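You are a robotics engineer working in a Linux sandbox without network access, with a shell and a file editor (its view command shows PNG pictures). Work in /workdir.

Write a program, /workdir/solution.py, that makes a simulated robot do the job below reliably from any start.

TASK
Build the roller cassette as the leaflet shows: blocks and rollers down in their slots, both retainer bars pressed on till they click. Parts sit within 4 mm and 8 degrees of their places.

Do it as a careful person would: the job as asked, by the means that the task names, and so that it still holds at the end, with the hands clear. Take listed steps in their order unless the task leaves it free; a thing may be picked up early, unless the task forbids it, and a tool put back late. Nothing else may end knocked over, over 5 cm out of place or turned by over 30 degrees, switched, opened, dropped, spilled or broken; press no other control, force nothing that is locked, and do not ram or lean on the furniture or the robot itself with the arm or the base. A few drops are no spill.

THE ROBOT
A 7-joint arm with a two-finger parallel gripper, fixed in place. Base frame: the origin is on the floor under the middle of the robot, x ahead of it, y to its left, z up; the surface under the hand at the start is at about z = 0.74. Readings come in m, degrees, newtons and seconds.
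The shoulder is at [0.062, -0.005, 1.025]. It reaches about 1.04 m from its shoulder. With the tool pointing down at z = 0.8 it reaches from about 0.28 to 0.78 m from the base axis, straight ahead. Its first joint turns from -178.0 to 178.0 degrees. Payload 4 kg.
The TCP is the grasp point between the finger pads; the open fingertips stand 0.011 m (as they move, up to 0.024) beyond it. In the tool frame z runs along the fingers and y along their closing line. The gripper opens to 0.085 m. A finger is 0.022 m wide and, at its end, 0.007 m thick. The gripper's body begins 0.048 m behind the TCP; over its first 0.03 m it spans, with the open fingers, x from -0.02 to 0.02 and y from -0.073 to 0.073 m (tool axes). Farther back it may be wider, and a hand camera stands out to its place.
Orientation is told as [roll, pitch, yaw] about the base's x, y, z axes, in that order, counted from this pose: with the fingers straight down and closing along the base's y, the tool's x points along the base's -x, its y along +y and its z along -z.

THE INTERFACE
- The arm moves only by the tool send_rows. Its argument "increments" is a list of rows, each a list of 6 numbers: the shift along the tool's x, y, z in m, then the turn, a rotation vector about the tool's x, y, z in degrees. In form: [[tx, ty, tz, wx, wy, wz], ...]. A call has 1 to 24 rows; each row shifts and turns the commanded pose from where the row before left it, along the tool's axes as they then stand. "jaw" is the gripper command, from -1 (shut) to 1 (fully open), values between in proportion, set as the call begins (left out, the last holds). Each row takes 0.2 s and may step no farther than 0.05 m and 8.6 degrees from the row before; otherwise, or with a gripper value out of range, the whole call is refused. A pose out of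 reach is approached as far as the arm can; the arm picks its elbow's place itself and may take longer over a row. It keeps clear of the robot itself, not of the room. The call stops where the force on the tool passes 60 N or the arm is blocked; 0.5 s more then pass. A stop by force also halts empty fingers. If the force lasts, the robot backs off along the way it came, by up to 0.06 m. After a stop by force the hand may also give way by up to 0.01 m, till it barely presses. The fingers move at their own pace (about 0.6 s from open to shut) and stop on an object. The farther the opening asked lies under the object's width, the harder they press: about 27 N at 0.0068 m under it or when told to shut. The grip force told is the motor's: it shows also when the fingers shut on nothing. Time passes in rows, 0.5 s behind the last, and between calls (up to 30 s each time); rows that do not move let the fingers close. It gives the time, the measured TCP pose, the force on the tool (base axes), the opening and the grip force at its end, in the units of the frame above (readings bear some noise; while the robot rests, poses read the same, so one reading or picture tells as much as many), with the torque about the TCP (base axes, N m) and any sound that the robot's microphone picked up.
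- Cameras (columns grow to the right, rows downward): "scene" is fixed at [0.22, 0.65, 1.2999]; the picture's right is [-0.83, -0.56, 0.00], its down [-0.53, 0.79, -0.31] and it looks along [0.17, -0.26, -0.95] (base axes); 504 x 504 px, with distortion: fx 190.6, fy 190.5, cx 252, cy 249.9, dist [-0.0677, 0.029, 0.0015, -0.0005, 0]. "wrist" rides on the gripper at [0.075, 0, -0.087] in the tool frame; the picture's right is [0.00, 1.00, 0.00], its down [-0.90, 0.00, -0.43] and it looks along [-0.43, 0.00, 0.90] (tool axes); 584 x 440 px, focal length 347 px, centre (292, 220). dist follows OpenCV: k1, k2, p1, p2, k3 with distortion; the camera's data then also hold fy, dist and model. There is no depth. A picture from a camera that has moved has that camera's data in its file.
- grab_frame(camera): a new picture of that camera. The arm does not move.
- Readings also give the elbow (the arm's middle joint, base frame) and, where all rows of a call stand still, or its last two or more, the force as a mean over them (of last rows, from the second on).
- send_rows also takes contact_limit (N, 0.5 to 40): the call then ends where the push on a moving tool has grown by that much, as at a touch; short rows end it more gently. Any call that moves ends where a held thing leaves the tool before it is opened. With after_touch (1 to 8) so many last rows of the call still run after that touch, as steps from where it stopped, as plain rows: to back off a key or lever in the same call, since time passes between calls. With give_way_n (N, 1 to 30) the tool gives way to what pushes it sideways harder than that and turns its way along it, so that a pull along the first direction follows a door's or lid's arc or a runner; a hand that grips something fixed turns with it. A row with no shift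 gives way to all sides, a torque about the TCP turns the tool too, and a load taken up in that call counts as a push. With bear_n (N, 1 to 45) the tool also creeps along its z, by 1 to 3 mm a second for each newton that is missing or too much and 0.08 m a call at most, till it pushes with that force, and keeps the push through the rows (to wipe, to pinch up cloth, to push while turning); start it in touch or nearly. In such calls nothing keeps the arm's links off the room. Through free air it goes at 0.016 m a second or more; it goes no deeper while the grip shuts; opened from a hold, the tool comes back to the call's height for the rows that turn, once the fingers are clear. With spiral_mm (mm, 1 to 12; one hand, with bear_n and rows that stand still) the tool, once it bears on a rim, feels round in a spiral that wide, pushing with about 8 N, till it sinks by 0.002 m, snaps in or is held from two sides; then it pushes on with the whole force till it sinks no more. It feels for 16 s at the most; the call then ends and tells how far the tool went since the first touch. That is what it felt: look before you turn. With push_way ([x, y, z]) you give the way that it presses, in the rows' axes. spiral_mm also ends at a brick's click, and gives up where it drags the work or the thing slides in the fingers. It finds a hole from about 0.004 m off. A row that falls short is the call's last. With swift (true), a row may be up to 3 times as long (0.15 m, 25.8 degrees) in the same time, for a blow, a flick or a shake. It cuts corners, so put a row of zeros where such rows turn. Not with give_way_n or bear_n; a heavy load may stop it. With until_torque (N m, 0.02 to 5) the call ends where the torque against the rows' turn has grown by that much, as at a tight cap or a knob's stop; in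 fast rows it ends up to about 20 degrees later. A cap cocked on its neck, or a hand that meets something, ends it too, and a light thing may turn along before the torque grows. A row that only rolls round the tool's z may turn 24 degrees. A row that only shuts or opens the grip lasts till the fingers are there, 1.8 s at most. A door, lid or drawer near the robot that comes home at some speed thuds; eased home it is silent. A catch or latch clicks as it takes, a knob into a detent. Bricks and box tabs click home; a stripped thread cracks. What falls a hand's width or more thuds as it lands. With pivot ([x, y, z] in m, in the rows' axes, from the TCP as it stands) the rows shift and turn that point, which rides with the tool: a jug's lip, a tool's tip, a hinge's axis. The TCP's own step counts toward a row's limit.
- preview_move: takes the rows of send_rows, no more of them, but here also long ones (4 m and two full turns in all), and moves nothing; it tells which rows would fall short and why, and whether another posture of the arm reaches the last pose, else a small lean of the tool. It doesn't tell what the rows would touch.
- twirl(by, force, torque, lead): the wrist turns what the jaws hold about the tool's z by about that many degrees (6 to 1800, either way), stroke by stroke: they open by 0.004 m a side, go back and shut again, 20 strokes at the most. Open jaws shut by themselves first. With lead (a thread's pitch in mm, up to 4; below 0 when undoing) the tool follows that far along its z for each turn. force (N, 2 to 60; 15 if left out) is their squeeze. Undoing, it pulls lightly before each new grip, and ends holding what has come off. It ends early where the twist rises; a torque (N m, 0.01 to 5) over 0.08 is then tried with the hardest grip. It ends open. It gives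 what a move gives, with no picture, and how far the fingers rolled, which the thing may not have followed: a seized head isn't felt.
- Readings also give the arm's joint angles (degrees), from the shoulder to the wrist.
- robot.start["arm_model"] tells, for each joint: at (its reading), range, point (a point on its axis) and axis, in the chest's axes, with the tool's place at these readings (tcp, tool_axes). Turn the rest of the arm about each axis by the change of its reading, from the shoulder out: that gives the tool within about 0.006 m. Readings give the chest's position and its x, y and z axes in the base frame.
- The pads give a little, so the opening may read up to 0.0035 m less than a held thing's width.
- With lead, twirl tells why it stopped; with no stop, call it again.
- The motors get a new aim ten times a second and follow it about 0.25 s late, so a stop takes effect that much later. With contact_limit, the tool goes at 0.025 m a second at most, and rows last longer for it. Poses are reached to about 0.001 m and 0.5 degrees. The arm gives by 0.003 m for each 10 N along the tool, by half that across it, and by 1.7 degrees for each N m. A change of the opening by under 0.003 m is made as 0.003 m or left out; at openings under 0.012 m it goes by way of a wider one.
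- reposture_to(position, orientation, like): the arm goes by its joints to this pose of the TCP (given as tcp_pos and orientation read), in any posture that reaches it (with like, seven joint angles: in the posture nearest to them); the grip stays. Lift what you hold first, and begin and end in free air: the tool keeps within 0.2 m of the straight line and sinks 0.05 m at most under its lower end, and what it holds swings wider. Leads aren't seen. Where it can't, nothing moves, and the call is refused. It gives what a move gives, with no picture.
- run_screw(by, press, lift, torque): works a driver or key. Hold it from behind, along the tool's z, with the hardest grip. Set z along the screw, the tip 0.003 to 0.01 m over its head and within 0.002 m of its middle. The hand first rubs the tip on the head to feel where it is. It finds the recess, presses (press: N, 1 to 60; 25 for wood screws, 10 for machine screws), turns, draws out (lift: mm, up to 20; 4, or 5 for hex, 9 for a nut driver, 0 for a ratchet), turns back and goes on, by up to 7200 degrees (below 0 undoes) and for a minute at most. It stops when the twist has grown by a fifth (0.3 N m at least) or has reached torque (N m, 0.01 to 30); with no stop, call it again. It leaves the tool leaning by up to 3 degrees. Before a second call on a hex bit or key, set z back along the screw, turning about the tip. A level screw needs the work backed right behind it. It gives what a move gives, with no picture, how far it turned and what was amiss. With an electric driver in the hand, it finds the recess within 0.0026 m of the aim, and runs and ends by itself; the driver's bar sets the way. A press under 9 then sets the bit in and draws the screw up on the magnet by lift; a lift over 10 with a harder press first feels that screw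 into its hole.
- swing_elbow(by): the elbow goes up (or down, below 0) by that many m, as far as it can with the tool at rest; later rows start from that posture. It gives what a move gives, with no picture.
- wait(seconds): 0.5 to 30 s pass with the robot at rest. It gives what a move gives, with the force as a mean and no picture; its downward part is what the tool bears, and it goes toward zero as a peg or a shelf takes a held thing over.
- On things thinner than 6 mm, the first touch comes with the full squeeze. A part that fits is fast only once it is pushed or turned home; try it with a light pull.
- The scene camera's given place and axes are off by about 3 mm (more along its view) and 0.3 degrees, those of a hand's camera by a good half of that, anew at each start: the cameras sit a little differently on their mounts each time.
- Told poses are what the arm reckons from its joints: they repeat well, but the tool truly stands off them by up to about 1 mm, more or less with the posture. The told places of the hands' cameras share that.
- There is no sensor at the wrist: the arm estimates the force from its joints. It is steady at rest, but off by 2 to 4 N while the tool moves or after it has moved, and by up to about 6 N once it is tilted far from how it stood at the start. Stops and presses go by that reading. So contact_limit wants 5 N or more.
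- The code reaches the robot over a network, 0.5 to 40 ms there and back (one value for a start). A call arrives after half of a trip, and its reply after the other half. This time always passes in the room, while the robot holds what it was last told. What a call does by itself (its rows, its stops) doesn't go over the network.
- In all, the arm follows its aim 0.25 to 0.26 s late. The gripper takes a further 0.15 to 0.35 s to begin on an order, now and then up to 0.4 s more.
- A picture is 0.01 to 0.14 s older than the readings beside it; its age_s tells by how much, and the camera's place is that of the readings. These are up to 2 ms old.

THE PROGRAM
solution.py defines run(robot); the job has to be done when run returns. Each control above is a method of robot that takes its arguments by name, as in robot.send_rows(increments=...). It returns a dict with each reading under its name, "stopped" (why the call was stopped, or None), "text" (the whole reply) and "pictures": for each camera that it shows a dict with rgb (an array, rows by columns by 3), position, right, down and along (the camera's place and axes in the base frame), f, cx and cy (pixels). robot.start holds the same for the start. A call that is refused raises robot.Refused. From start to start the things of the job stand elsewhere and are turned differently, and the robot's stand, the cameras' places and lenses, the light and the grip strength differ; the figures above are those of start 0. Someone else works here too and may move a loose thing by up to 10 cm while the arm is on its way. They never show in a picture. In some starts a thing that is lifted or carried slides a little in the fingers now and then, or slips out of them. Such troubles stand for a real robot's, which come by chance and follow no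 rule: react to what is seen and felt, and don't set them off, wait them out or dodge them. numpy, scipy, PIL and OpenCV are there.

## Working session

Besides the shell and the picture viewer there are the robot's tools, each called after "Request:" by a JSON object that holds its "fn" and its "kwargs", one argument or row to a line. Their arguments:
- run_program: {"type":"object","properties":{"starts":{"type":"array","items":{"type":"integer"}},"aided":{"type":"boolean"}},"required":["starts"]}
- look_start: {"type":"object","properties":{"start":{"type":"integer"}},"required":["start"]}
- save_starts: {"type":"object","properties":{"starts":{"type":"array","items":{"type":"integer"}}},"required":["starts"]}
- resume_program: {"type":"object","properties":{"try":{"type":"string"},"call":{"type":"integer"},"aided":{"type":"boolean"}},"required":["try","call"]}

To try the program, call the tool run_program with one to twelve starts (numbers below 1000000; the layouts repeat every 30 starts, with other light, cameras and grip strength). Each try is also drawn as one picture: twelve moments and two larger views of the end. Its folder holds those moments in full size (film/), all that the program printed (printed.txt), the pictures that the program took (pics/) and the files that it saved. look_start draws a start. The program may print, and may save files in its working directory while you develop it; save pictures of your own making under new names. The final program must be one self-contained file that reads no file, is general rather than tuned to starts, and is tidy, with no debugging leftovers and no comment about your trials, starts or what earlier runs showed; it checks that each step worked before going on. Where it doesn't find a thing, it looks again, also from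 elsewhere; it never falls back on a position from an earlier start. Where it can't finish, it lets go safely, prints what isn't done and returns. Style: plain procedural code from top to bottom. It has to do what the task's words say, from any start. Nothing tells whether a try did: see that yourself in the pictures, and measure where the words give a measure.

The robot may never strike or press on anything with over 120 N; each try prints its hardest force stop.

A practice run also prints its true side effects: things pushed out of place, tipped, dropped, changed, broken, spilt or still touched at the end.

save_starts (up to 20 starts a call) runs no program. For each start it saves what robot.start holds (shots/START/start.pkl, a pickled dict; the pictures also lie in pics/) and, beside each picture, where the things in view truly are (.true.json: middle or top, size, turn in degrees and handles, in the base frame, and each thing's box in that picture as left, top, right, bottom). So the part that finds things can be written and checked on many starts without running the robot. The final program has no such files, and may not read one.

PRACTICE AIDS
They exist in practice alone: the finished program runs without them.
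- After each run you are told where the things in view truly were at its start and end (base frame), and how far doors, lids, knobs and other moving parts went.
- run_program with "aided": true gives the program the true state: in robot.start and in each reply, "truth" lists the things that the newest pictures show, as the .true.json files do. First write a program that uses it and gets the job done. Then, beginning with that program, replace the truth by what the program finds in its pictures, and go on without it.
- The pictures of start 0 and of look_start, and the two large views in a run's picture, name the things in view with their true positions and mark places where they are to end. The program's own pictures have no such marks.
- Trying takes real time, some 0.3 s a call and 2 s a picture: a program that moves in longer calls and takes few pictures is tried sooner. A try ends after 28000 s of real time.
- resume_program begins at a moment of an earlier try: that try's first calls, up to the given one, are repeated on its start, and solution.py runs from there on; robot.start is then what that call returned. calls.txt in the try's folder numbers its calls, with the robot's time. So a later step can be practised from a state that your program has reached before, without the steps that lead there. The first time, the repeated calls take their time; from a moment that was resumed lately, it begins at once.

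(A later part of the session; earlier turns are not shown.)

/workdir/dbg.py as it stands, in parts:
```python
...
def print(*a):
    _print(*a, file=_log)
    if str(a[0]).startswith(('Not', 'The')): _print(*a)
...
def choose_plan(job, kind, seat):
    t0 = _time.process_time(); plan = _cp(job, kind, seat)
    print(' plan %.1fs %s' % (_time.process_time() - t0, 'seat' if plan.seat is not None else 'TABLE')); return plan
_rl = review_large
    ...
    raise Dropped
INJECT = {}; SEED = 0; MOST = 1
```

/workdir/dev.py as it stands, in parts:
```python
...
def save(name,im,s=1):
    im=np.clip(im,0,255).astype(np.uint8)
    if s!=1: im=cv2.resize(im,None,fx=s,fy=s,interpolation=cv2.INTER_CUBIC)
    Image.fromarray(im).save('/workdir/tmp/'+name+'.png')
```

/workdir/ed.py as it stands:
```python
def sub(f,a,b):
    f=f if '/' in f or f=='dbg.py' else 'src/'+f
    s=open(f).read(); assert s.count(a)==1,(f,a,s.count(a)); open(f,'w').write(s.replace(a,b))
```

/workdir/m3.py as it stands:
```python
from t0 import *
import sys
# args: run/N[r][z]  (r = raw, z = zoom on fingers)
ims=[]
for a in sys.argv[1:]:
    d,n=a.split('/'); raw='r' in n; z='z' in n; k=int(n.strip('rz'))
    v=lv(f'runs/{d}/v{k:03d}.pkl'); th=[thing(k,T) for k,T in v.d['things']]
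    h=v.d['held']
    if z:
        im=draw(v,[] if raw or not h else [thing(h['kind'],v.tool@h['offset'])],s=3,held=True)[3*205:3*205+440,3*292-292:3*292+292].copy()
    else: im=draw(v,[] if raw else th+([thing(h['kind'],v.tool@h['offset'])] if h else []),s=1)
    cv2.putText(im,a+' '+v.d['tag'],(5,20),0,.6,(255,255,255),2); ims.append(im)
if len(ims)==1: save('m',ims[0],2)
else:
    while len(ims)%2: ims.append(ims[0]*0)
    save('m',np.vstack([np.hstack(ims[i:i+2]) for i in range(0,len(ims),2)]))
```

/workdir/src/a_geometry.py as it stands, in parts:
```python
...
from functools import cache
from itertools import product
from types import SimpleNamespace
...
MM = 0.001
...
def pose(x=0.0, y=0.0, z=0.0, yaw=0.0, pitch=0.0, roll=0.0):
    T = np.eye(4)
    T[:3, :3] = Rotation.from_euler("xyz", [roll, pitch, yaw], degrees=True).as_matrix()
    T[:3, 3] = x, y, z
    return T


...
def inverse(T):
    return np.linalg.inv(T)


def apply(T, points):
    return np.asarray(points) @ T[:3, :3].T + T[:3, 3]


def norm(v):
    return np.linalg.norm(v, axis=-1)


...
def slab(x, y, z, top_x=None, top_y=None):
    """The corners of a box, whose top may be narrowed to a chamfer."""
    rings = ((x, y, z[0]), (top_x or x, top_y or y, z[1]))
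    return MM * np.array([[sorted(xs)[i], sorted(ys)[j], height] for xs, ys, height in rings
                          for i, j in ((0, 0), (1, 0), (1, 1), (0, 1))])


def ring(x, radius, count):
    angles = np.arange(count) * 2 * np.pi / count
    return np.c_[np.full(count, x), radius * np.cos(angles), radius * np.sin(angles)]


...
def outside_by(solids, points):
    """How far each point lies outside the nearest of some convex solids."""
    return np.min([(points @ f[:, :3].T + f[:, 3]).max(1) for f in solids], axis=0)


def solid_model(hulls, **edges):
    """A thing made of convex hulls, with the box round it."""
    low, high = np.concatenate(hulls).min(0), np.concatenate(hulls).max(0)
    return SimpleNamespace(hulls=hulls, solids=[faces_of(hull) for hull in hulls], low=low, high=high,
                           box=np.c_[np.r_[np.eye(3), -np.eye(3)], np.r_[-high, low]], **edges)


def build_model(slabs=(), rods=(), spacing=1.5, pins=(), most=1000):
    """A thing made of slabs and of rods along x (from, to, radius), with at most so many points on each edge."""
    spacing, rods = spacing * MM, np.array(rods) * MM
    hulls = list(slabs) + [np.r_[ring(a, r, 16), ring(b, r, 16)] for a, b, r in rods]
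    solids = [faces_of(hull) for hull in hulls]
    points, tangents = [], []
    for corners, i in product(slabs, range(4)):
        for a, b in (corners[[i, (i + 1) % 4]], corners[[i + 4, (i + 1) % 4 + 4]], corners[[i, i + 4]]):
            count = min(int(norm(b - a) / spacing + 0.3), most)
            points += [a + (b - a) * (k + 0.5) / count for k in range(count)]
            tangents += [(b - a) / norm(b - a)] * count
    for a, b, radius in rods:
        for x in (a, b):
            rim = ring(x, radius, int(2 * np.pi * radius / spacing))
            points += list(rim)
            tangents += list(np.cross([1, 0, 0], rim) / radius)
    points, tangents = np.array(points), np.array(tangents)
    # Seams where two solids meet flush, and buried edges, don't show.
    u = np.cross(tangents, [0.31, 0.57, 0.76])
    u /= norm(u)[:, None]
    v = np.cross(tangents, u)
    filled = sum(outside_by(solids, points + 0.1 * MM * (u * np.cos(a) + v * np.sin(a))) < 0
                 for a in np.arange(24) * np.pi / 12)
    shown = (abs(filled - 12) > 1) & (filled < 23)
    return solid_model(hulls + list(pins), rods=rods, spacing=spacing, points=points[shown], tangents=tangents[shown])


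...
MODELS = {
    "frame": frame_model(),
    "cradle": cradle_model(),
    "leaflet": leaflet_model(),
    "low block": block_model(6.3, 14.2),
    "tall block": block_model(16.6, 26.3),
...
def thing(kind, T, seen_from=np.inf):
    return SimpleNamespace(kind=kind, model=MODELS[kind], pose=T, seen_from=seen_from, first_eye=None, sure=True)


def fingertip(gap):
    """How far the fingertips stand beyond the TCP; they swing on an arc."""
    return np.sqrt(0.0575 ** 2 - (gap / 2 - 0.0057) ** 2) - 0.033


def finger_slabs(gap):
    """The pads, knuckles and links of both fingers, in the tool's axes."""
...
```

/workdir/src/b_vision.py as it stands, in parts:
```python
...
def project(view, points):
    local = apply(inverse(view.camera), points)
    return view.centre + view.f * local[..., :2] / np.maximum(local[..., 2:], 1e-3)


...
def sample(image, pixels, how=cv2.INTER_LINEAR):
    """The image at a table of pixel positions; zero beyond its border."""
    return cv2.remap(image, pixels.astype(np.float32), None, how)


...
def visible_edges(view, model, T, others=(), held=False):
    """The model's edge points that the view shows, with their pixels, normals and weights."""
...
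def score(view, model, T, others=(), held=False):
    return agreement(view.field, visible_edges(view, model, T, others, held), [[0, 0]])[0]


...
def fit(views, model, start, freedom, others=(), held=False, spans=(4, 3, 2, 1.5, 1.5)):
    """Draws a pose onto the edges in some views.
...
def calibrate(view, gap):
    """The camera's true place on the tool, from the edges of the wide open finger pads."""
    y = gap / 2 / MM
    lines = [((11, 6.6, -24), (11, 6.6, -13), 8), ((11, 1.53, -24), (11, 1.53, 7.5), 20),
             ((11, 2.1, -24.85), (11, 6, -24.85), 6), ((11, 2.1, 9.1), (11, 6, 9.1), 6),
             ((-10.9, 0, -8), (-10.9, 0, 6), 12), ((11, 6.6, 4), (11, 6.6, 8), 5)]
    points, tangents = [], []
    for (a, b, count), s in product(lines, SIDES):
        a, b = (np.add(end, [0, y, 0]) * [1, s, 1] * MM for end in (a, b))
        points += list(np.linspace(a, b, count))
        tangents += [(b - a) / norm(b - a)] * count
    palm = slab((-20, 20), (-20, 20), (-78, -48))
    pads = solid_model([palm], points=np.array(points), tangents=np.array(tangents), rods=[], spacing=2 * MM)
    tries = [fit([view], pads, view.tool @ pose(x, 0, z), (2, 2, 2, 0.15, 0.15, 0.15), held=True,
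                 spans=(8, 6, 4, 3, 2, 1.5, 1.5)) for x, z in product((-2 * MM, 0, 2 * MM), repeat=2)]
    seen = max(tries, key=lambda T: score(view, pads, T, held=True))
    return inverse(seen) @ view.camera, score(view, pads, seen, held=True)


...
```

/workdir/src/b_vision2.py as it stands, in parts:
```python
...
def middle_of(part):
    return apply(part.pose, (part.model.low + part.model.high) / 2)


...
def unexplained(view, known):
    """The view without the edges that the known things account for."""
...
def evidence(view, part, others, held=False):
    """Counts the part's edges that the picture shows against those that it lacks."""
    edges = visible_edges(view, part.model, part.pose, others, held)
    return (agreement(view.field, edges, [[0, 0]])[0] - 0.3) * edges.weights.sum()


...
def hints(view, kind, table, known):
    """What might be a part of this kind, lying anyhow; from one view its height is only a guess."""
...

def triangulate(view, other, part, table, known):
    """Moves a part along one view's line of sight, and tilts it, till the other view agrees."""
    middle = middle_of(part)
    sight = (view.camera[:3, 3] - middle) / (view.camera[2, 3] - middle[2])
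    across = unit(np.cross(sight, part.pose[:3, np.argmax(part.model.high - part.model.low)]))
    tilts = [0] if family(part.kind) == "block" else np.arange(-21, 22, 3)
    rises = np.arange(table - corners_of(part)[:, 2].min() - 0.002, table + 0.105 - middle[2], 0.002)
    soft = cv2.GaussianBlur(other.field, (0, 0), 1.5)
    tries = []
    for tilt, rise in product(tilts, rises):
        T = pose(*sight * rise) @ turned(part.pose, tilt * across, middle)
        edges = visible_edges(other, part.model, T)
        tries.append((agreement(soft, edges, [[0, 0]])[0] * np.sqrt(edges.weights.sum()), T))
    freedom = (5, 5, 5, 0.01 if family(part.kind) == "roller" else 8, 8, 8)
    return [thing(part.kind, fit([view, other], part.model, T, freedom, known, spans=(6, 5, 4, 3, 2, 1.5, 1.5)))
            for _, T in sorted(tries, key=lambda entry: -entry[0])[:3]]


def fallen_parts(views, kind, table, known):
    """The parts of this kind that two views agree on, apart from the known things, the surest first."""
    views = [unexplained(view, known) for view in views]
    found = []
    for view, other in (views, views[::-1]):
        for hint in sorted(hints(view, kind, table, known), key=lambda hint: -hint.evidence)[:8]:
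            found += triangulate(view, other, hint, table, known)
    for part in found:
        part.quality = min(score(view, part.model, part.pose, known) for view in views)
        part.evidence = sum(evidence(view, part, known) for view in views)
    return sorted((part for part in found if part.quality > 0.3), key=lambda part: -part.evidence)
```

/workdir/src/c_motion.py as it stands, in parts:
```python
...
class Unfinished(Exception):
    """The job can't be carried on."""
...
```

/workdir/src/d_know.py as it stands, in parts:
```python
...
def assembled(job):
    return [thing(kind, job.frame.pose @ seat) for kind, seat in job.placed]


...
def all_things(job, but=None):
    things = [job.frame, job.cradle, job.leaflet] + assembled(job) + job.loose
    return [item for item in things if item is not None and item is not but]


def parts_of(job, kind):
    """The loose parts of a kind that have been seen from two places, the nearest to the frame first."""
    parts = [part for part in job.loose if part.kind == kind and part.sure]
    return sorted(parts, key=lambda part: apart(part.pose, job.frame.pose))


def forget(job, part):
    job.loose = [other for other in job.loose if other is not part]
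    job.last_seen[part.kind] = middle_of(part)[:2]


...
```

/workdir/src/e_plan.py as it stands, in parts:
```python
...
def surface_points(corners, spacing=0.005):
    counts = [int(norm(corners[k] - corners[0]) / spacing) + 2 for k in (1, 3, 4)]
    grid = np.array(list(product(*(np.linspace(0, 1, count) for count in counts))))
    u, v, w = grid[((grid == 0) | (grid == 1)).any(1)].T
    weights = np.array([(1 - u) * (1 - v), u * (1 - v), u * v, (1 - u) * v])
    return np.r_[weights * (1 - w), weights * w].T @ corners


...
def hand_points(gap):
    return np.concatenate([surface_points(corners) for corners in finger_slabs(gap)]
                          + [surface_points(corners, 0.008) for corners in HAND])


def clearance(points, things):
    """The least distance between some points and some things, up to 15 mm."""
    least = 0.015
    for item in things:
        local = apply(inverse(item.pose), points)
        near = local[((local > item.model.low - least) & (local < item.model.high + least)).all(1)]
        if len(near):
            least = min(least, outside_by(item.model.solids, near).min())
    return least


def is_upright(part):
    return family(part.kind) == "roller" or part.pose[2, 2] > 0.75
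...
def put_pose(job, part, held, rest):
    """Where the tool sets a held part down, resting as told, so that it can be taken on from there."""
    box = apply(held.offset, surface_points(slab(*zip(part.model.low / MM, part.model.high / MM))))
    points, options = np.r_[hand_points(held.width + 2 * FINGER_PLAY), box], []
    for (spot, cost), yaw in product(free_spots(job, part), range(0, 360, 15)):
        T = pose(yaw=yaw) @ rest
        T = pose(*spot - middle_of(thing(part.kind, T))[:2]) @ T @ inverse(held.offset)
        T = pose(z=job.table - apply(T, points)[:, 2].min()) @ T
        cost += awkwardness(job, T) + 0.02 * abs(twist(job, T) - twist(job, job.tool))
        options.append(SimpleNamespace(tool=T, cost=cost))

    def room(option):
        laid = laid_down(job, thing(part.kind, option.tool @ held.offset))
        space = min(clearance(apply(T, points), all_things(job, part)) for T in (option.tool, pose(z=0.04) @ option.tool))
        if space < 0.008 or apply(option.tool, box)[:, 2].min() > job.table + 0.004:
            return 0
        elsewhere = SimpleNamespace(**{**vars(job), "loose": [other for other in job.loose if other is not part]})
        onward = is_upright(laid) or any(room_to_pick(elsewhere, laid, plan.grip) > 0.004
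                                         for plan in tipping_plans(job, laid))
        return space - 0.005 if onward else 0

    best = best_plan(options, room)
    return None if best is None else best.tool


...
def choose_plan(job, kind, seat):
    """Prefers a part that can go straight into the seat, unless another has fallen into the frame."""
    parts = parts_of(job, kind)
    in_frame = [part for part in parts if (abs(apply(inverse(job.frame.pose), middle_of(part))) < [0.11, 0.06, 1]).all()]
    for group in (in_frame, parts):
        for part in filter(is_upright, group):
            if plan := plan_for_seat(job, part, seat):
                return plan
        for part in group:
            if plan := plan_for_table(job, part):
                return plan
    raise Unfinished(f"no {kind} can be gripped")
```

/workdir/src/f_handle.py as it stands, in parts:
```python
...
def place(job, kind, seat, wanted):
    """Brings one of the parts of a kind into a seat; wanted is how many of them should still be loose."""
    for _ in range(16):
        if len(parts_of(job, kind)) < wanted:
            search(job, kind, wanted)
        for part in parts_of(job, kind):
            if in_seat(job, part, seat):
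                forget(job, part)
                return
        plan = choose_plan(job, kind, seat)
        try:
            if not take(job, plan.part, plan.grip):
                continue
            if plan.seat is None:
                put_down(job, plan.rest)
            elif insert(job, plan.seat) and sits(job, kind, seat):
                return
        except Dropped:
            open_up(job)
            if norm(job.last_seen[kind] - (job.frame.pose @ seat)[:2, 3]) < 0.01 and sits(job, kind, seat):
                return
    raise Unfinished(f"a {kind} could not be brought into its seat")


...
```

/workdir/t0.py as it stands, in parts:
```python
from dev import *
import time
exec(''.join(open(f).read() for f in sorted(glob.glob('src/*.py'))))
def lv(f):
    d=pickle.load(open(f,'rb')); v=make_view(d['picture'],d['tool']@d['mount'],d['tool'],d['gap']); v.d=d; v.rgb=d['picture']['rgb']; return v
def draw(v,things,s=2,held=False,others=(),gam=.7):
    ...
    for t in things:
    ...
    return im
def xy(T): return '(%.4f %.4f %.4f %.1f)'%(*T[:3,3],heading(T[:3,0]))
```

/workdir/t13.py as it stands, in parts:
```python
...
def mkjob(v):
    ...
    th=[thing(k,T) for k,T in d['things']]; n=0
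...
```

View /workdir/tmp/m.png

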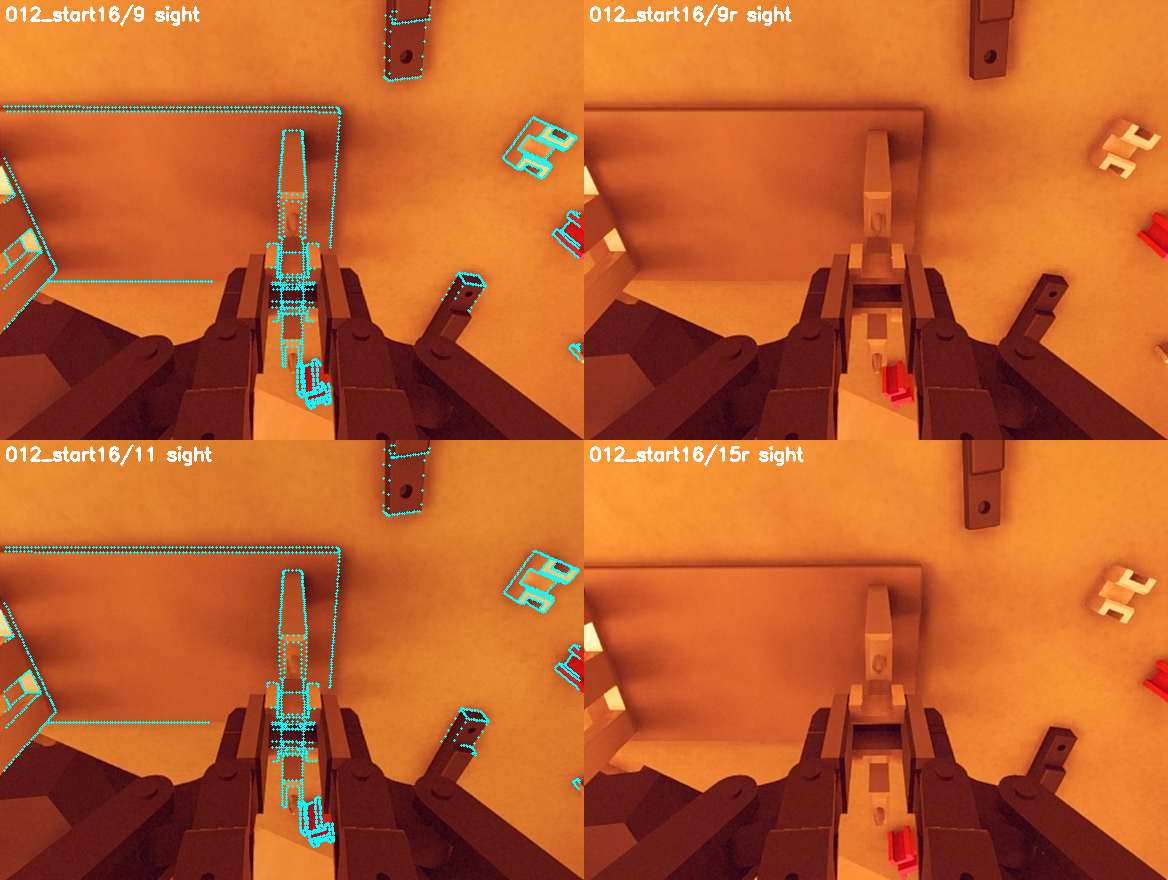

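```bash
cd /workdir && python - <<'EOF'
from ed import sub
sub('a_geometry.py','''def fingertip(gap):''','''PALM = slab((-14.5, 14.5), (-20, 20), (-78, -48))


def fingertip(gap):''')
sub('b_vision.py','''    palm = slab((-20, 20), (-20, 20), (-78, -48))
    pads = solid_model([palm],''','''    pads = solid_model([PALM],''')
sub('e_plan.py','''    return np.concatenate([surface_points(corners) for corners in finger_slabs(gap)]''','''    return np.concatenate([surface_points(corners) for corners in finger_slabs(gap) + [PALM]]''')
sub('b_vision2.py','if part.quality > 0.3), key','if part.quality > 0.3 and part.evidence > 15), key')
sub('e_plan.py','''    raise Unfinished(f"no {kind} can be gripped")''','''    return None''')
sub('f_handle.py','''        plan = choose_plan(job, kind, seat)
        try:
''','''        plan = choose_plan(job, kind, seat)
        if plan is None:
            if looked_again:
                raise Unfinished(f"no {kind} can be gripped")
            looked_again = True
            for part in parts_of(job, kind):
                forget(job, part)
            continue
        try:
''')
sub('f_handle.py','''    for _ in range(16):
        if len(parts_of''','''    looked_again = False
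    for _ in range(16):
        if len(parts_of''')
sub('dbg.py',"""'seat' if plan.seat is not None else 'TABLE'""","""'NONE' if plan is None else 'seat' if plan.seat is not None else 'TABLE'""")
sub('dbg.py','INJECT = {}; SEED = 0; MOST = 1','''INJECT = {'low block': .25, 'tall block': .25, 'metal roller': .3, 'rubber roller': .3, 'adhesive roll': .4, 'retainer bar': .4}; SEED = 0; MOST = 1''')
EOF
./build.sh; rm -f log.txt
```

```text
(no output)
```

Request:
{"fn": "run_program", "kwargs": {
  "starts": [17,19,20,21],
  "aided": true
}}

```text
start 17: the program ran to its end; ended at 927 s after 573 calls; force stops 0; side effects: none; picture: runs/013_start17/film.png
truly, at the start (base frame, m): cassette frame middle [0.33, 0.431, 0.787], turned -143.0 degrees; low bearing block middle [0.475, 0.225, 0.747], turned -134.0 degrees; low bearing block middle [0.794, 0.086, 0.747], turned 154.0 degrees; low bearing block middle [0.572, 0.143, 0.747], turned 93.0 degrees; low bearing block middle [0.588, 0.302, 0.747], turned 164.0 degrees; tall bearing block middle [0.516, 0.373, 0.753], turned 121.0 degrees; tall bearing block middle [0.532, 0.464, 0.753], turned 129.0 degrees; tall bearing block middle [0.412, 0.323, 0.753], turned -166.0 degrees; tall bearing block middle [0.593, 0.379, 0.753], turned -53.0 degrees; metal roller middle [0.141, 0.532, 0.77], turned -40.0 degrees; rubber roller middle [0.173, 0.571, 0.77], turned -40.0 degrees; metal roller middle [0.205, 0.609, 0.77], turned -40.0 degrees; rubber roller middle [0.237, 0.647, 0.77], turned -40.0 degrees; adhesive roll middle [0.276, 0.693, 0.77], turned -40.0 degrees; retainer bar middle [0.674, 0.205, 0.749], turned 173.0 degrees; retainer bar middle [0.632, 0.052, 0.749], turned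 -41.0 degrees
truly, at the end (base frame, m): cassette frame middle [0.33, 0.431, 0.787], turned -142.0 degrees; low bearing block middle [0.385, 0.5, 0.761], turned -142.0 degrees; low bearing block middle [0.411, 0.466, 0.761], turned -143.0 degrees; tall bearing block middle [0.25, 0.396, 0.782], turned -142.0 degrees; tall bearing block middle [0.41, 0.465, 0.782], turned -142.0 degrees; tall bearing block middle [0.276, 0.362, 0.782], turned -142.0 degrees; tall bearing block middle [0.385, 0.5, 0.782], turned 38.0 degrees; metal roller middle [0.343, 0.415, 0.764], turned -142.0 degrees; rubber roller middle [0.343, 0.413, 0.789], turned -142.0 degrees; metal roller middle [0.318, 0.448, 0.764], turned -142.0 degrees; rubber roller middle [0.316, 0.448, 0.789], turned -142.0 degrees; adhesive roll middle [0.331, 0.431, 0.815], turned -142.0 degrees; retainer bar middle [0.263, 0.379, 0.835], turned -142.0 degrees; retainer bar middle [0.398, 0.482, 0.835], turned 38.0 degrees; leaflet middle [0.672, 0.527, 0.873], turned -41.0 degrees; roller cradle middle [0.211, 0.616, 0.756], turned -40.0 degrees
The cassette is built.

start 19: the program ran to its end; ended at 432 s after 227 calls; force stops 0; side effects: none; picture: runs/013_start19/film.png
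truly, at the start (base frame, m): cassette frame middle [0.495, 0.438, 0.787], turned 138.0 degrees; low bearing block middle [0.564, 0.233, 0.747], turned 116.0 degrees; low bearing block middle [0.515, 0.09, 0.747], turned 52.0 degrees; low bearing block middle [0.567, 0.106, 0.747], turned -69.0 degrees; low bearing block middle [0.46, 0.203, 0.747], turned 156.0 degrees; tall bearing block middle [0.657, 0.417, 0.753], turned 130.0 degrees; tall bearing block middle [0.361, 0.349, 0.753], turned 13.0 degrees; tall bearing block middle [0.403, 0.269, 0.753], turned -95.0 degrees; tall bearing block middle [0.55, 0.29, 0.753], turned -134.0 degrees; metal roller middle [0.184, 0.517, 0.77], turned -50.0 degrees; rubber roller middle [0.222, 0.549, 0.77], turned -50.0 degrees; metal roller middle [0.26, 0.581, 0.77], turned -50.0 degrees; rubber roller middle [0.298, 0.614, 0.77], turned -50.0 degrees; adhesive roll middle [0.344, 0.652, 0.77], turned -50.0 degrees; retainer bar middle [0.826, 0.08, 0.749], turned 92.0 degrees; retainer bar middle [0.622, 0.327, 0.749], turned 162.0 degrees
truly, at the end (base frame, m): cassette frame middle [0.495, 0.438, 0.787], turned 138.0 degrees; low bearing block middle [0.573, 0.397, 0.761], turned 138.0 degrees; low bearing block middle [0.418, 0.479, 0.761], turned 138.0 degrees; low bearing block middle [0.446, 0.51, 0.761], turned -42.0 degrees; low bearing block middle [0.544, 0.365, 0.761], turned 138.0 degrees; tall bearing block middle [0.657, 0.417, 0.753], turned 130.0 degrees; tall bearing block middle [0.361, 0.349, 0.753], turned 13.0 degrees; tall bearing block middle [0.403, 0.269, 0.753], turned -95.0 degrees; tall bearing block middle [0.55, 0.29, 0.753], turned -134.0 degrees; metal roller middle [0.183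, 0.516, 0.77], turned -50.0 degrees; rubber roller middle [0.222, 0.549, 0.77], turned -50.0 degrees; metal roller middle [0.509, 0.453, 0.764], turned -42.0 degrees; rubber roller middle [0.298, 0.614, 0.77], turned -50.0 degrees; adhesive roll middle [0.344, 0.652, 0.77], turned -50.0 degrees; retainer bar middle [0.826, 0.08, 0.749], turned 92.0 degrees; retainer bar middle [0.622, 0.327, 0.749], turned 162.0 degrees
Not finished: no metal roller can be gripped. Still to be fitted: metal roller, tall block, tall block, tall block, tall block, rubber roller, rubber roller, adhesive roll, retainer bar, retainer bar.

start 20: the program ran to its end; ended at 1324 s after 774 calls; force stops 0; side effects: none; picture: runs/013_start20/film.png
truly, at the start (base frame, m): cassette frame middle [0.374, 0.37, 0.787], turned -40.0 degrees; low bearing block middle [0.415, 0.19, 0.747], turned 135.0 degrees; low bearing block middle [0.447, 0.153, 0.747], turned 109.0 degrees; low bearing block middle [0.527, 0.214, 0.747], turned 10.0 degrees; low bearing block middle [0.652, 0.031, 0.747], turned -41.0 degrees; tall bearing block middle [0.623, 0.115, 0.753], turned 55.0 degrees; tall bearing block middle [0.689, 0.069, 0.753], turned 118.0 degrees; tall bearing block middle [0.473, 0.244, 0.753], turned -99.0 degrees; tall bearing block middle [0.567, 0.011, 0.753], turned -60.0 degrees; metal roller middle [0.104, 0.468, 0.77], turned -48.0 degrees; rubber roller middle [0.141, 0.502, 0.77], turned -48.0 degrees; metal roller middle [0.178, 0.536, 0.77], turned -48.0 degrees; rubber roller middle [0.215, 0.569, 0.77], turned -48.0 degrees; adhesive roll middle [0.259, 0.61, 0.77], turned -48.0 degrees; retainer bar middle [0.549, 0.064, 0.749], turned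 132.0 degrees; retainer bar middle [0.591, 0.334, 0.749], turned 54.0 degrees
truly, at the end (base frame, m): cassette frame middle [0.374, 0.37, 0.787], turned -40.0 degrees; low bearing block middle [0.322, 0.441, 0.761], turned 140.0 degrees; low bearing block middle [0.295, 0.409, 0.761], turned 140.0 degrees; tall bearing block middle [0.295, 0.408, 0.782], turned 140.0 degrees; tall bearing block middle [0.453, 0.332, 0.782], turned -40.0 degrees; tall bearing block middle [0.322, 0.441, 0.782], turned -40.0 degrees; metal roller middle [0.361, 0.354, 0.764], turned -40.0 degrees; rubber roller middle [0.361, 0.353, 0.789], turned -40.0 degrees; metal roller middle [0.388, 0.387, 0.764], turned -40.0 degrees; rubber roller middle [0.388, 0.387, 0.789], turned -40.0 degrees; adhesive roll middle [0.374, 0.37, 0.815], turned -40.0 degrees; retainer bar middle [0.309, 0.425, 0.835], turned 140.0 degrees; retainer bar middle [0.439, 0.316, 0.835], turned 140.0 degrees; roller cradle middle [0.185, 0.542, 0.756], turned -48.0 degrees; leaflet middle [0.516, 0.619, 0.873], turned -44.0 degrees
The cassette is built.

start 21: the program ran to its end; ended at 485 s after 245 calls; force stops 0; side effects: none; picture: runs/013_start21/film.png
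truly, at the start (base frame, m): cassette frame middle [0.459, 0.378, 0.787], turned -58.0 degrees; low bearing block middle [0.688, 0.058, 0.747], turned -118.0 degrees; low bearing block middle [0.597, 0.179, 0.747], turned -131.0 degrees; low bearing block middle [0.41, 0.25, 0.747], turned 168.0 degrees; low bearing block middle [0.696, 0.146, 0.747], turned -126.0 degrees; tall bearing block middle [0.555, 0.238, 0.753], turned -86.0 degrees; tall bearing block middle [0.651, 0.097, 0.753], turned -58.0 degrees; tall bearing block middle [0.485, 0.116, 0.753], turned 137.0 degrees; tall bearing block middle [0.56, 0.036, 0.753], turned -165.0 degrees; metal roller middle [0.117, 0.52, 0.77], turned -68.0 degrees; rubber roller middle [0.164, 0.539, 0.77], turned -68.0 degrees; metal roller middle [0.21, 0.558, 0.77], turned -68.0 degrees; rubber roller middle [0.257, 0.576, 0.77], turned -68.0 degrees; adhesive roll middle [0.312, 0.598, 0.77], turned -68.0 degrees; retainer bar middle [0.308, 0.318, 0.749], turned 151.0 degrees; retainer bar middle [0.555, 0.153, 0.749], turned 47.0 degrees
truly, at the end (base frame, m): cassette frame middle [0.459, 0.378, 0.787], turned -58.0 degrees; low bearing block middle [0.396, 0.439, 0.761], turned -59.0 degrees; low bearing block middle [0.486, 0.295, 0.761], turned -58.0 degrees; low bearing block middle [0.522, 0.316, 0.761], turned -58.0 degrees; low bearing block middle [0.432, 0.461, 0.761], turned -58.0 degrees; tall bearing block middle [0.555, 0.238, 0.753], turned -86.0 degrees; tall bearing block middle [0.651, 0.097, 0.753], turned -58.0 degrees; tall bearing block middle [0.485, 0.116, 0.753], turned 137.0 degrees; tall bearing block middle [0.56, 0.036, 0.753], turned -165.0 degrees; metal roller middle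 [0.477, 0.389, 0.764], turned -58.0 degrees; rubber roller middle [0.164, 0.539, 0.77], turned -68.0 degrees; metal roller middle [0.241, 0.547, 0.765], turned -68.0 degrees; rubber roller middle [0.257, 0.576, 0.77], turned -68.0 degrees; adhesive roll middle [0.312, 0.598, 0.77], turned -68.0 degrees; retainer bar middle [0.308, 0.318, 0.749], turned 151.0 degrees; retainer bar middle [0.555, 0.153, 0.749], turned 47.0 degrees
Not finished: no metal roller can be gripped. Still to be fitted: metal roller, tall block, tall block, tall block, tall block, rubber roller, rubber roller, adhesive roll, retainer bar, retainer bar.
```

```bash
cd /workdir; for s in 17 19 20 21; do echo == $s; grep -n "SEARCH \|GONE\|FALLEN\|DROPPED\|INJECT\|FAILED\|MOVED\|TABLE\|NONE\|sits=0\|NEW.*\|note_fallen" runs/013_start$s/log.txt | awk -F: '$1>35' | cut -c1-130 | head -60; done
```

```text
== 17
37: SEARCH done
44:    INJECT drop low block in travel line_up (0.4249 0.2759 0.8939 y134.3)
45:    DROPPED (injected)
47: SEARCH low block 4 3
50:    note_fallen 22.2s
51:    FALLEN low block (0.4300 0.2704 0.7394 y56.7) [0.4299 0.2703 0.7465] up1.0 q0.69 ev112
52: SEARCH done
136:    INJECT drop metal roller in move travel (0.3435 0.4136 0.8878 y37.4)
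137:    DROPPED (injected)
205:    INJECT drop tall block in move take (0.5292 0.4624 0.7948 y38.8)
206:    DROPPED (injected)
208: SEARCH tall block 2 1
211:    note_fallen 24.5s
212:    FALLEN tall block (0.5288 0.4632 0.7402 y133.7) [0.5288 0.4631 0.7534] up1.0 q0.62 ev96
213: SEARCH done
236:    NEW retainer bar (0.6127 0.4781 0.7385 y38.7) up1.0 q0.46
342:    INJECT drop retainer bar in travel line_up (0.5738 0.2614 0.8965 y83.7)
343:    DROPPED (injected)
345: SEARCH retainer bar 1 0
348:    note_fallen 12.0s
349:    FALLEN retainer bar (0.5795 0.2663 0.7383 y173.1) [0.5789 0.2666 0.7473] up1.0 q0.56 ev50
350: SEARCH done
== 19
78:    INJECT drop low block in travel line_up (0.5511 0.2053 0.8932 y27.7)
79:    DROPPED (injected)
81: SEARCH low block 2 1
84:    note_fallen 18.9s
85:    FALLEN low block (0.5724 0.2043 0.7394 y122.2) [0.5723 0.2042 0.7465] up1.0 q0.67 ev107
86: SEARCH done
151:    INJECT drop metal roller in travel line_up (0.1830 0.5170 0.8638 y130.5)
152:    DROPPED (injected)
154: SEARCH metal roller 1 0
157:    note_fallen 26.0s
158:    FALLEN metal roller (0.1798 0.5135 0.7523 y129.8) [0.1798 0.5135 0.7523] up1.0 q0.41 ev59
159: SEARCH done
160: plan 36.0s NONE
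161: SEARCH metal roller 1 0
164:    note_fallen 24.8s
165:    FALLEN metal roller (0.1798 0.5138 0.7530 y130.1) [0.1798 0.5138 0.7530] up1.0 q0.43 ev62
166: SEARCH done
167: plan 35.7s NONE
== 20
37: SEARCH done
66:    INJECT drop low block in move settle (0.4267 0.3006 0.8566 y49.8)
67:    DROPPED (injected)
106: -> INSERT FAILED
107: plan 1.7s TABLE
110:    GONE low block (0.4878 0.1439 0.7515 y4.6)
111:    NEW low block (0.4894 0.1317 0.7387 y4.7) up1.0 q0.74
112: TAKE FAILED
113: SEARCH low block 1 0
116: SEARCH done
142:    INJECT drop metal roller in travel line_up (0.3345 0.4409 0.8944 y137.5)
143:    DROPPED (injected)
145: SEARCH metal roller 2 1
148:    note_fallen 24.0s
151:    note_fallen 24.9s
152:    FALLEN metal roller (0.3728 0.4036 0.7699 y143.1) [0.3728 0.4036 0.7699] up1.0 q0.49 ev79
153: SEARCH done
219:    INJECT drop tall block in travel line_up (0.5091 0.2455 0.8943 y16.9)
220:    DROPPED (injected)
222: SEARCH tall block 3 2
225:    note_fallen 8.2s
226:    FALLEN tall block (0.5176 0.2423 0.7392 y99.5) [0.5176 0.2423 0.7523] up1.0 q0.62 ev108
227: SEARCH done
272:    DROPPED in travel line_up (0.5091 0.2789 0.8938 y38.8) gap0.0 thud stopped in row 15: the held thing left the tool; the co
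274: SEARCH tall block 1 0
277:    note_fallen 18.2s
278:    FALLEN tall block (0.5314 0.2561 0.7393 y133.2) [0.5314 0.2560 0.7525] up1.0 q0.62 ev98
279: SEARCH done
285:    DROPPED in move take (0.5317 0.2561 0.8207 y43.2) gap0.0 None stopped in row 4: the held thing left the tool; the commande
287: SEARCH tall block 1 0
290:    note_fallen 12.1s
291:    FALLEN tall block (0.5938 0.2550 0.7521 y114.4) [0.6058 0.2605 0.7519] up-0.0 q0.67 ev105
292: SEARCH done
293: plan 1.1s TABLE
304: plan 0.9s TABLE
360:    INJECT drop rubber roller in travel line_up (0.1887 0.4843 0.8929 y133.6)
361:    DROPPED (injected)
363: SEARCH rubber roller 1 0
366:    note_fallen 16.2s
367:    FALLEN rubber roller (0.1895 0.4843 0.7730 y134.1) [0.1895 0.4843 0.7730] up1.0 q0.72 ev220
368: SEARCH done
375:    DROPPED in travel line_up (0.2052 0.4817 0.8938 y135.2) gap0.0 None stopped in row 4: the held thing left the tool; the co
377: SEARCH rubber roller 1 0
380:    note_fallen 17.8s
381:    FALLEN rubber roller (0.1829 0.4885 0.7711 y136.0) [0.1829 0.4885 0.7711] up1.0 q0.54 ev118
382: SEARCH done
409:    INJECT drop adhesive roll in travel line_up (0.2595 0.6105 0.8932 y132.1)
410:    DROPPED (injected)
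412: SEARCH adhesive roll 1 0
415:    note_fallen 22.4s
416:    FALLEN adhesive roll (0.2581 0.6107 0.7691 y132.7) [0.2581 0.6107 0.7691] up1.0 q0.45 ev94
417: SEARCH done
446:    INJECT drop retainer bar in move settle (0.4403 0.3157 0.8642 y49.6)
447:    DROPPED (injected)
== 21
37: SEARCH done
44:    INJECT drop low block in travel line_up (0.4517 0.2725 0.8934 y60.5)
45:    DROPPED (injected)
47: SEARCH low block 4 3
50:    note_fallen 30.5s
51:    FALLEN low block (0.4812 0.1558 0.7399 y62.0) [0.4811 0.1557 0.7470] up1.0 q0.52 ev49
52: SEARCH done
135:    INJECT drop metal roller in travel line_up (0.2409 0.5474 0.8942 y112.5)
136:    DROPPED (injected)
138: SEARCH metal roller 2 1
141:    note_fallen 26.2s
142:    FALLEN metal roller (0.2382 0.5471 0.7544 y110.8) [0.2382 0.5471 0.7544] up1.0 q0.41 ev48
143: SEARCH done
164: plan 35.1s NONE
165: SEARCH metal roller 1 0
168:    note_fallen 24.6s
169:    FALLEN metal roller (0.2382 0.5470 0.7552 y110.7) [0.2382 0.5470 0.7552] up1.0 q0.41 ev48
170: SEARCH done
171: plan 34.6s NONE
```

```bash
cd /workdir && sed -n 154,158p runs/013_start19/log.txt; sed -n 138,142p runs/013_start21/log.txt; a=$(sed -n 155p runs/013_start19/log.txt | grep -o "v[0-9]*" | tr -d v); b=$(sed -n 139p runs/013_start21/log.txt | grep -o "v[0-9]*" | tr -d v); python m3.py 013_start19/${a}r 013_start19/$((10#$a+1))r 013_start21/${b}r 013_start21/$((10#$b+1))r
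```

```text
 SEARCH metal roller 1 0
  look v029 look_round t=352
  look v030 look_round t=360
    note_fallen 26.0s
    FALLEN metal roller (0.1798 0.5135 0.7523 y129.8) [0.1798 0.5135 0.7523] up1.0 q0.41 ev59
 SEARCH metal roller 2 1
  look v027 look_round t=327
  look v028 look_round t=335
    note_fallen 26.2s
    FALLEN metal roller (0.2382 0.5471 0.7544 y110.8) [0.2382 0.5471 0.7544] up1.0 q0.41 ev48
```

View /workdir/tmp/m.png

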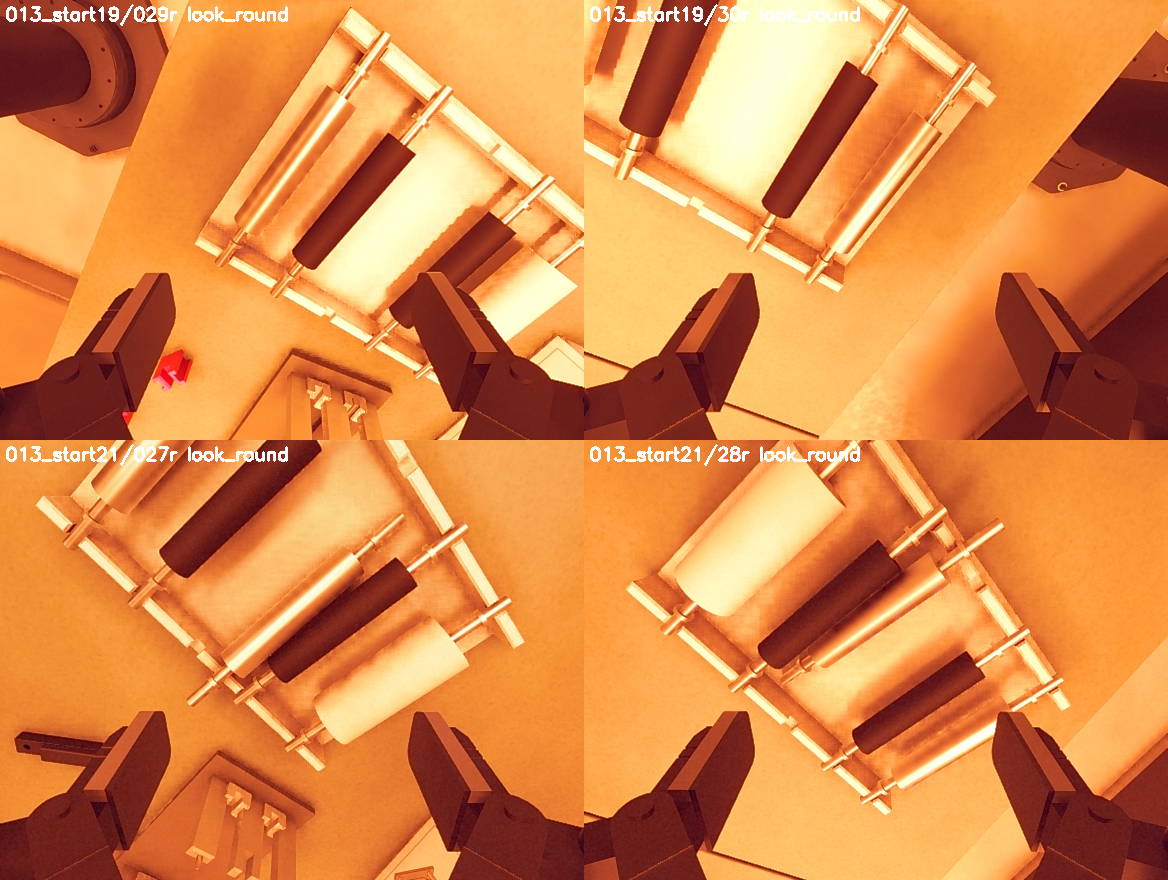

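```bash
cd /workdir && cat > t17.py <<'EOF'
from t13 import *
def tr(v):
    T=v.d['truth']; return T['things'] if isinstance(T,dict) else T
def cases():
    for f in sorted(glob.glob('runs/01[3-9]*/log.txt')+glob.glob('runs/02*/log.txt')):
        L=open(f).read().split('\n'); kind=None
        for i,l in enumerate(L):
            if l.startswith(' SEARCH ') and 'done' not in l: kind=' '.join(l.split()[1:3])
            if 'note_fallen' in l:
                ns=[int(x.split()[1][1:]) for x in L[max(0,i-8):i] if 'look_round' in x][-2:]
                yield f.split('/')[1],ns,kind
if __name__=='__main__':
  for run,n in (('013_start19',29),('013_start21',27)):
    V=[lv(f'runs/{run}/v{k:03d}.pkl') for k in (n,n+1)]; job=mkjob(V[1]); known=all_things(job); kind='metal roller'
    U=[unexplained(v,known) for v in V]
    for t in tr(V[0]):
        if t['name']==kind and clearance(np.array([t['centre']]),job.loose+assembled(job))>0:
            print(t)
            for sg in (-1,1):
                p=thing(kind,pose(*t['centre'],t['yaw'],sg*t['tilt']))
                F=thing(kind,fit(U,p.model,p.pose,(5,5,5,.01,8,8),known,spans=(3,2,1.5,1.5)))
                print('  true',[round(score(u,p.model,p.pose,known),2) for u in U],'fitted',xy(F.pose),[round(score(u,p.model,F.pose,known),2) for u in U],sum(evidence(u,F,known) for u in U))
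    ims=[]
    for u,o in (U,U[::-1]):
        hs=sorted(hints(u,kind,job.table,known),key=lambda h:-h.evidence)
        for h in hs[:3]:
            print('  hint',xy(h.pose),'%.2f %.0f'%(h.quality,h.evidence),'|',*['%s %.0f;'%(xy(p.pose),sum(evidence(u,p,known) for u in U)) for p in triangulate(u,o,h,job.table,known)])
        ims.append(draw(u,hs[:1],s=1))
    save('m'+run[-2:],np.hstack(ims))
EOF
python t17.py 2>&1 | cut -c1-200
```

```text
{'name': 'metal roller', 'centre': [0.183, 0.516, 0.77], 'size': [0.194, 0.024, 0.024], 'yaw': -50.0, 'tilt': 11, 'foot_top_z': [0.756, 0.784]}
  true [np.float64(0.33), np.float64(0.19)] fitted (0.1831 0.5159 0.7694 -50.5) [np.float64(0.38), np.float64(0.19)] -7.891178211683592
  true [np.float64(0.26), np.float64(0.31)] fitted (0.1830 0.5159 0.7701 -49.6) [np.float64(0.37), np.float64(0.34)] 27.162812048949363
  hint (0.1805 0.5139 0.7502 130.1) 0.44 33 | (0.1813 0.5127 0.7394 128.8) -1; (0.1801 0.5138 0.7526 130.3) 48; (0.1797 0.5137 0.7500 130.0) 49;
  hint (0.1502 0.5454 0.7504 135.8) 0.37 13 | (0.1458 0.5443 0.7730 134.9) -13; (0.1460 0.5442 0.7731 135.5) -12; (0.1459 0.5443 0.7728 134.9) -14;
  hint (0.1807 0.5139 0.7853 131.7) 0.33 9 | (0.1848 0.5140 0.7680 130.6) 40; (0.1856 0.5133 0.7672 130.8) 32; (0.1867 0.5119 0.7682 130.4) 14;
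  hint (0.1791 0.5140 0.7506 129.8) 0.41 25 | (0.1798 0.5135 0.7523 129.8) 59; (0.1794 0.5134 0.7508 129.5) 55; (0.1786 0.5141 0.7504 129.5) 48;
  hint (0.1730 0.5226 0.7503 131.7) 0.38 19 | (0.1722 0.5224 0.7449 130.9) 11; (0.1715 0.5233 0.7425 129.6) 14; (0.1714 0.5234 0.7424 129.6) 13;
  hint (0.1919 0.5110 0.7849 130.1) 0.31 4 | (0.1793 0.5133 0.7503 129.5) 54; (0.1800 0.5135 0.7529 129.9) 59; (0.1803 0.5135 0.7539 130.1) 58;
{'name': 'metal roller', 'centre': [0.241, 0.547, 0.765], 'size': [0.194, 0.024, 0.024], 'yaw': -68.0, 'tilt': 26, 'foot_top_z': [0.733, 0.798]}
  true [np.float64(0.25), np.float64(0.13)] fitted (0.2414 0.5464 0.7639 -68.4) [np.float64(0.24), np.float64(0.14)] -41.81335567283587
  true [np.float64(0.17), np.float64(0.11)] fitted (0.2409 0.5472 0.7636 -68.3) [np.float64(0.18), np.float64(0.1)] -62.810094912650484
  hint (0.2385 0.5479 0.7504 112.2) 0.42 29 | (0.2382 0.5471 0.7543 110.8) 48; (0.2389 0.5477 0.7498 111.3) 39; (0.2398 0.5481 0.7472 108.0) 44;
  hint (0.2495 0.5360 0.7502 115.7) 0.34 10 | (0.2322 0.5431 0.8035 115.3) -43; (0.2311 0.5427 0.8041 114.4) -24; (0.2313 0.5426 0.8028 114.2) -25;
  hint (0.2481 0.5538 0.7852 108.5) 0.32 5 | (0.2506 0.5527 0.7775 106.1) 33; (0.2508 0.5525 0.7758 106.3) 30; (0.2525 0.5520 0.7725 105.0) 48;
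  hint (0.2417 0.5454 0.7502 106.5) 0.41 25 | (0.2437 0.5449 0.7558 111.3) 33; (0.2434 0.5444 0.7546 111.6) 28; (0.2438 0.5463 0.7581 110.5) 38;
  hint (0.2511 0.5537 0.7850 104.5) 0.34 10 | (0.2499 0.5525 0.7781 106.0) 36; (0.2496 0.5525 0.7776 106.0) 36; (0.2505 0.5526 0.7808 106.5) 22;
  hint (0.2308 0.5903 0.7502 104.2) 0.28 -4 | (0.2344 0.5874 0.7603 106.3) 1; (0.2336 0.5883 0.7583 107.6) 10; (0.2349 0.5876 0.7616 106.0) 2;
```

```bash
cd /workdir && python - <<'EOF'
from ed import sub
sub('a_geometry.py','''    return solid_model(hulls + list(pins), rods=rods, spacing=spacing, points=points[shown], tangents=tangents[shown])
''','''    skin = [points[::4]] + [ring(x, radius, 8) for a, b, radius in rods for x in np.arange(a, b, 4 * MM)]
    return solid_model(hulls + list(pins), rods=rods, spacing=spacing, points=points[shown], tangents=tangents[shown],
                       skin=np.concatenate(skin))
''')
sub('e_plan.py','''def clearance(points, things):
    """The least distance between some points and some things, up to 15 mm."""
    least = 0.015
    for item in things:
        local = apply(inverse(item.pose), points)
        near = local[((local > item.model.low - least) & (local < item.model.high + least)).all(1)]
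        if len(near):
            least = min(least, outside_by(item.model.solids, near).min())
    return least


''','')
sub('a_geometry.py','''PALM = ''','''def clearance(points, things):
    """The least distance between some points and some things, up to 15 mm."""
    least = 0.015
    for item in things:
        local = apply(inverse(item.pose), points)
        near = local[(local @ item.model.box[:, :3].T + item.model.box[:, 3]).max(1) < least]
        if len(near):
            least = min(least, outside_by(item.model.solids, near).min())
    return least


PALM = ''')
sub('b_vision2.py','''def triangulate(''','''def can_rest(part, table, known):
    """Tells whether a part about touches the table or a known thing, without cutting into any."""
    skin = apply(part.pose, part.model.skin)
    return -2.5 * MM < min(skin[:, 2].min() - table, clearance(skin, known)) < 4 * MM


def triangulate(''')
sub('b_vision2.py','''    return [thing(part.kind, fit([view, other], part.model, T, freedom, known, spans=(6, 5, 4, 3, 2, 1.5, 1.5)))
            for _, T in sorted(tries, key=lambda entry: -entry[0])[:3]]''','''    likely = (T for _, T in sorted(tries, key=lambda entry: -entry[0]) if can_rest(thing(part.kind, T), table, known))
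    found = [thing(part.kind, fit([view, other], part.model, T, freedom, known, spans=(4, 3, 2, 1.5, 1.5)))
             for T in islice(likely, 4)]
    return [option for option in found if can_rest(option, table, known)]''')
sub('a_geometry.py','from itertools import product','from itertools import islice, product')
EOF
cat > t18.py <<'EOF'
from t17 import *
import multiprocessing as mp
def one(c):
    run,ns,kind=c; t0=time.time()
    V=[lv(f'runs/{run}/v{k:03d}.pkl') for k in ns]; job=mkjob(V[1]); known=all_things(job)
    if not V[0].d['truth']: return ''
    T=[t for v in V for t in tr(v) if t['name'].split()[0]==kind.split()[0] and min([norm(middle_of(p)-t['centre']) for p in job.loose+assembled(job)])>.006]
    F=fallen_parts(V,kind,job.table,known); out=[]
    for p in F:
        if any(norm(middle_of(p)-middle_of(q))<.003 for q in out): continue
        out.append(p)
    s=''
    for p in out[:3]:
        e=min([norm(middle_of(p)-t['centre']) for t in T] or [9])
        s+=' | e%.0f q%.2f ev%.0f up%.1f'%(e*1e3,p.quality,p.evidence,p.pose[2,2])
    return '%s %d %s n%d z%s %.0fs%s'%(run,ns[0],kind[:3],len(T),T[0]['centre'][2] if T else '',time.time()-t0,s)
if __name__=='__main__':
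    C=[c for c in cases() if all(a in c[2]+c[0] for a in sys.argv[1:])]
    with mp.Pool(2) as P:
        for r in P.imap(one,C): print(r,flush=True)
EOF
OMP_NUM_THREADS=1 OPENBLAS_NUM_THREADS=1 python t18.py 2>&1 | cut -c1-200 | head -50
```

```text
013_start17 8 low n2 z0.747 19s | e1 q0.69 ev112 up1.0
013_start17 41 tal n2 z0.753 19s | e0 q0.62 ev96 up1.0
013_start17 68 ret n2 z0.749 8s | e2 q0.56 ev50 up1.0
013_start19 14 low n2 z0.747 15s | e1 q0.67 ev107 up1.0 | e4 q0.44 ev28 up-0.0
013_start19 29 met n2 z0.77 18s | e4 q0.36 ev37 up1.0
013_start19 31 met n2 z0.77 23s | e4 q0.36 ev40 up1.0 | e4 q0.31 ev18 up1.0
013_start20 29 met n2 z0.77 22s
013_start20 31 met n2 z0.77 19s | e1 q0.49 ev79 up1.0 | e10 q0.38 ev51 up1.0 | e201 q0.55 ev21 up1.0
013_start20 46 tal n2 z0.753 6s | e1 q0.62 ev108 up1.0
013_start20 57 tal n2 z0.753 12s | e1 q0.62 ev98 up1.0
013_start20 60 tal n2 z0.753 11s | e1 q0.67 ev105 up-0.0 | e6 q0.32 ev18 up0.1
013_start20 75 rub n2 z0.774 26s | e2 q0.72 ev221 up1.0 | e3 q0.52 ev118 up1.0 | e5 q0.45 ev95 up1.0
013_start20 78 rub n2 z0.772 26s | e3 q0.54 ev117 up1.0 | e28 q0.39 ev57 up1.0 | e9 q0.35 ev33 up1.0
013_start20 85 adh n2 z0.77 25s | e2 q0.45 ev97 up1.0
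013_start21 8 low n2 z0.747 31s | e1 q0.52 ev49 up1.0
013_start21 27 met n2 z0.765 20s
013_start21 33 met n2 z0.765 20s
```

```bash
cd /workdir && cat > t19.py <<'EOF'
from t17 import *
rows=[]
for run,n,c,yaw,tilts in (('013_start19',29,(.183,.516,.7695),-50,(0,)),('013_start21',27,(.241,.547,.7645),-68,(-9,-7,-5,5,7,9))):
    V=[lv(f'runs/{run}/v{k:03d}.pkl') for k in (n,n+1)]; job=mkjob(V[1]); known=all_things(job); kind='metal roller'
    U=[unexplained(v,known) for v in V]
    P=[thing(kind,fit(U,MODELS[kind],pose(*c,yaw,t),(1,1,1,.01,2,2),known,spans=(2,1.5,1.5))) for t in tilts]
    p=max(P,key=lambda p:sum(evidence(u,p,known) for u in U)); print(xy(p.pose),np.degrees(p.pose[2,0]),[score(u,p.model,p.pose,known) for u in U],[score(u,p.model,p.pose,known) for u in V],can_rest(p,job.table,known))
    for v,u in zip(V,U):
        a,b=project(v,apply(p.pose,[[-.11,0,0],[.11,0,0]])); d=(b-a)/1100; nn=np.array([-d[1],d[0]])
        g=a+np.arange(1100)[None,:,None]*d+np.arange(-95,95)[:,None,None]*nn
        im=sample(v.rgb,g,cv2.INTER_CUBIC); e=visible_edges(v,p.model,p.pose,known)
        nx,ny=e.normals.T; ag=(sample(u.field,e.pixels[None])[0]*np.c_[nx*nx-ny*ny,2*nx*ny]).sum(1)
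        for q,s in zip(e.pixels,ag):
            x,y=(q-a)@d/(d@d),(q-a)@nn/(d@d)+95; cv2.circle(im,(int(x),int(y)),1,(0,255,0) if s>.4 else (0,0,255),-1)
        rows.append(im)
save('m',np.vstack(rows))
EOF
python t19.py
```

```text
(0.1831 0.5160 0.7685 -49.8) 0.1810672180150928 [np.float64(0.5925250500908454), np.float64(0.5275801293737666)] [np.float64(0.6248768151005881), np.float64(0.5584172363957269)] True
(0.2411 0.5473 0.7644 -68.4) 9.990611341730634 [np.float64(0.31423455873732953), np.float64(0.5000913117580952)] [np.float64(0.3701670398859127), np.float64(0.5372281342351561)] True
```

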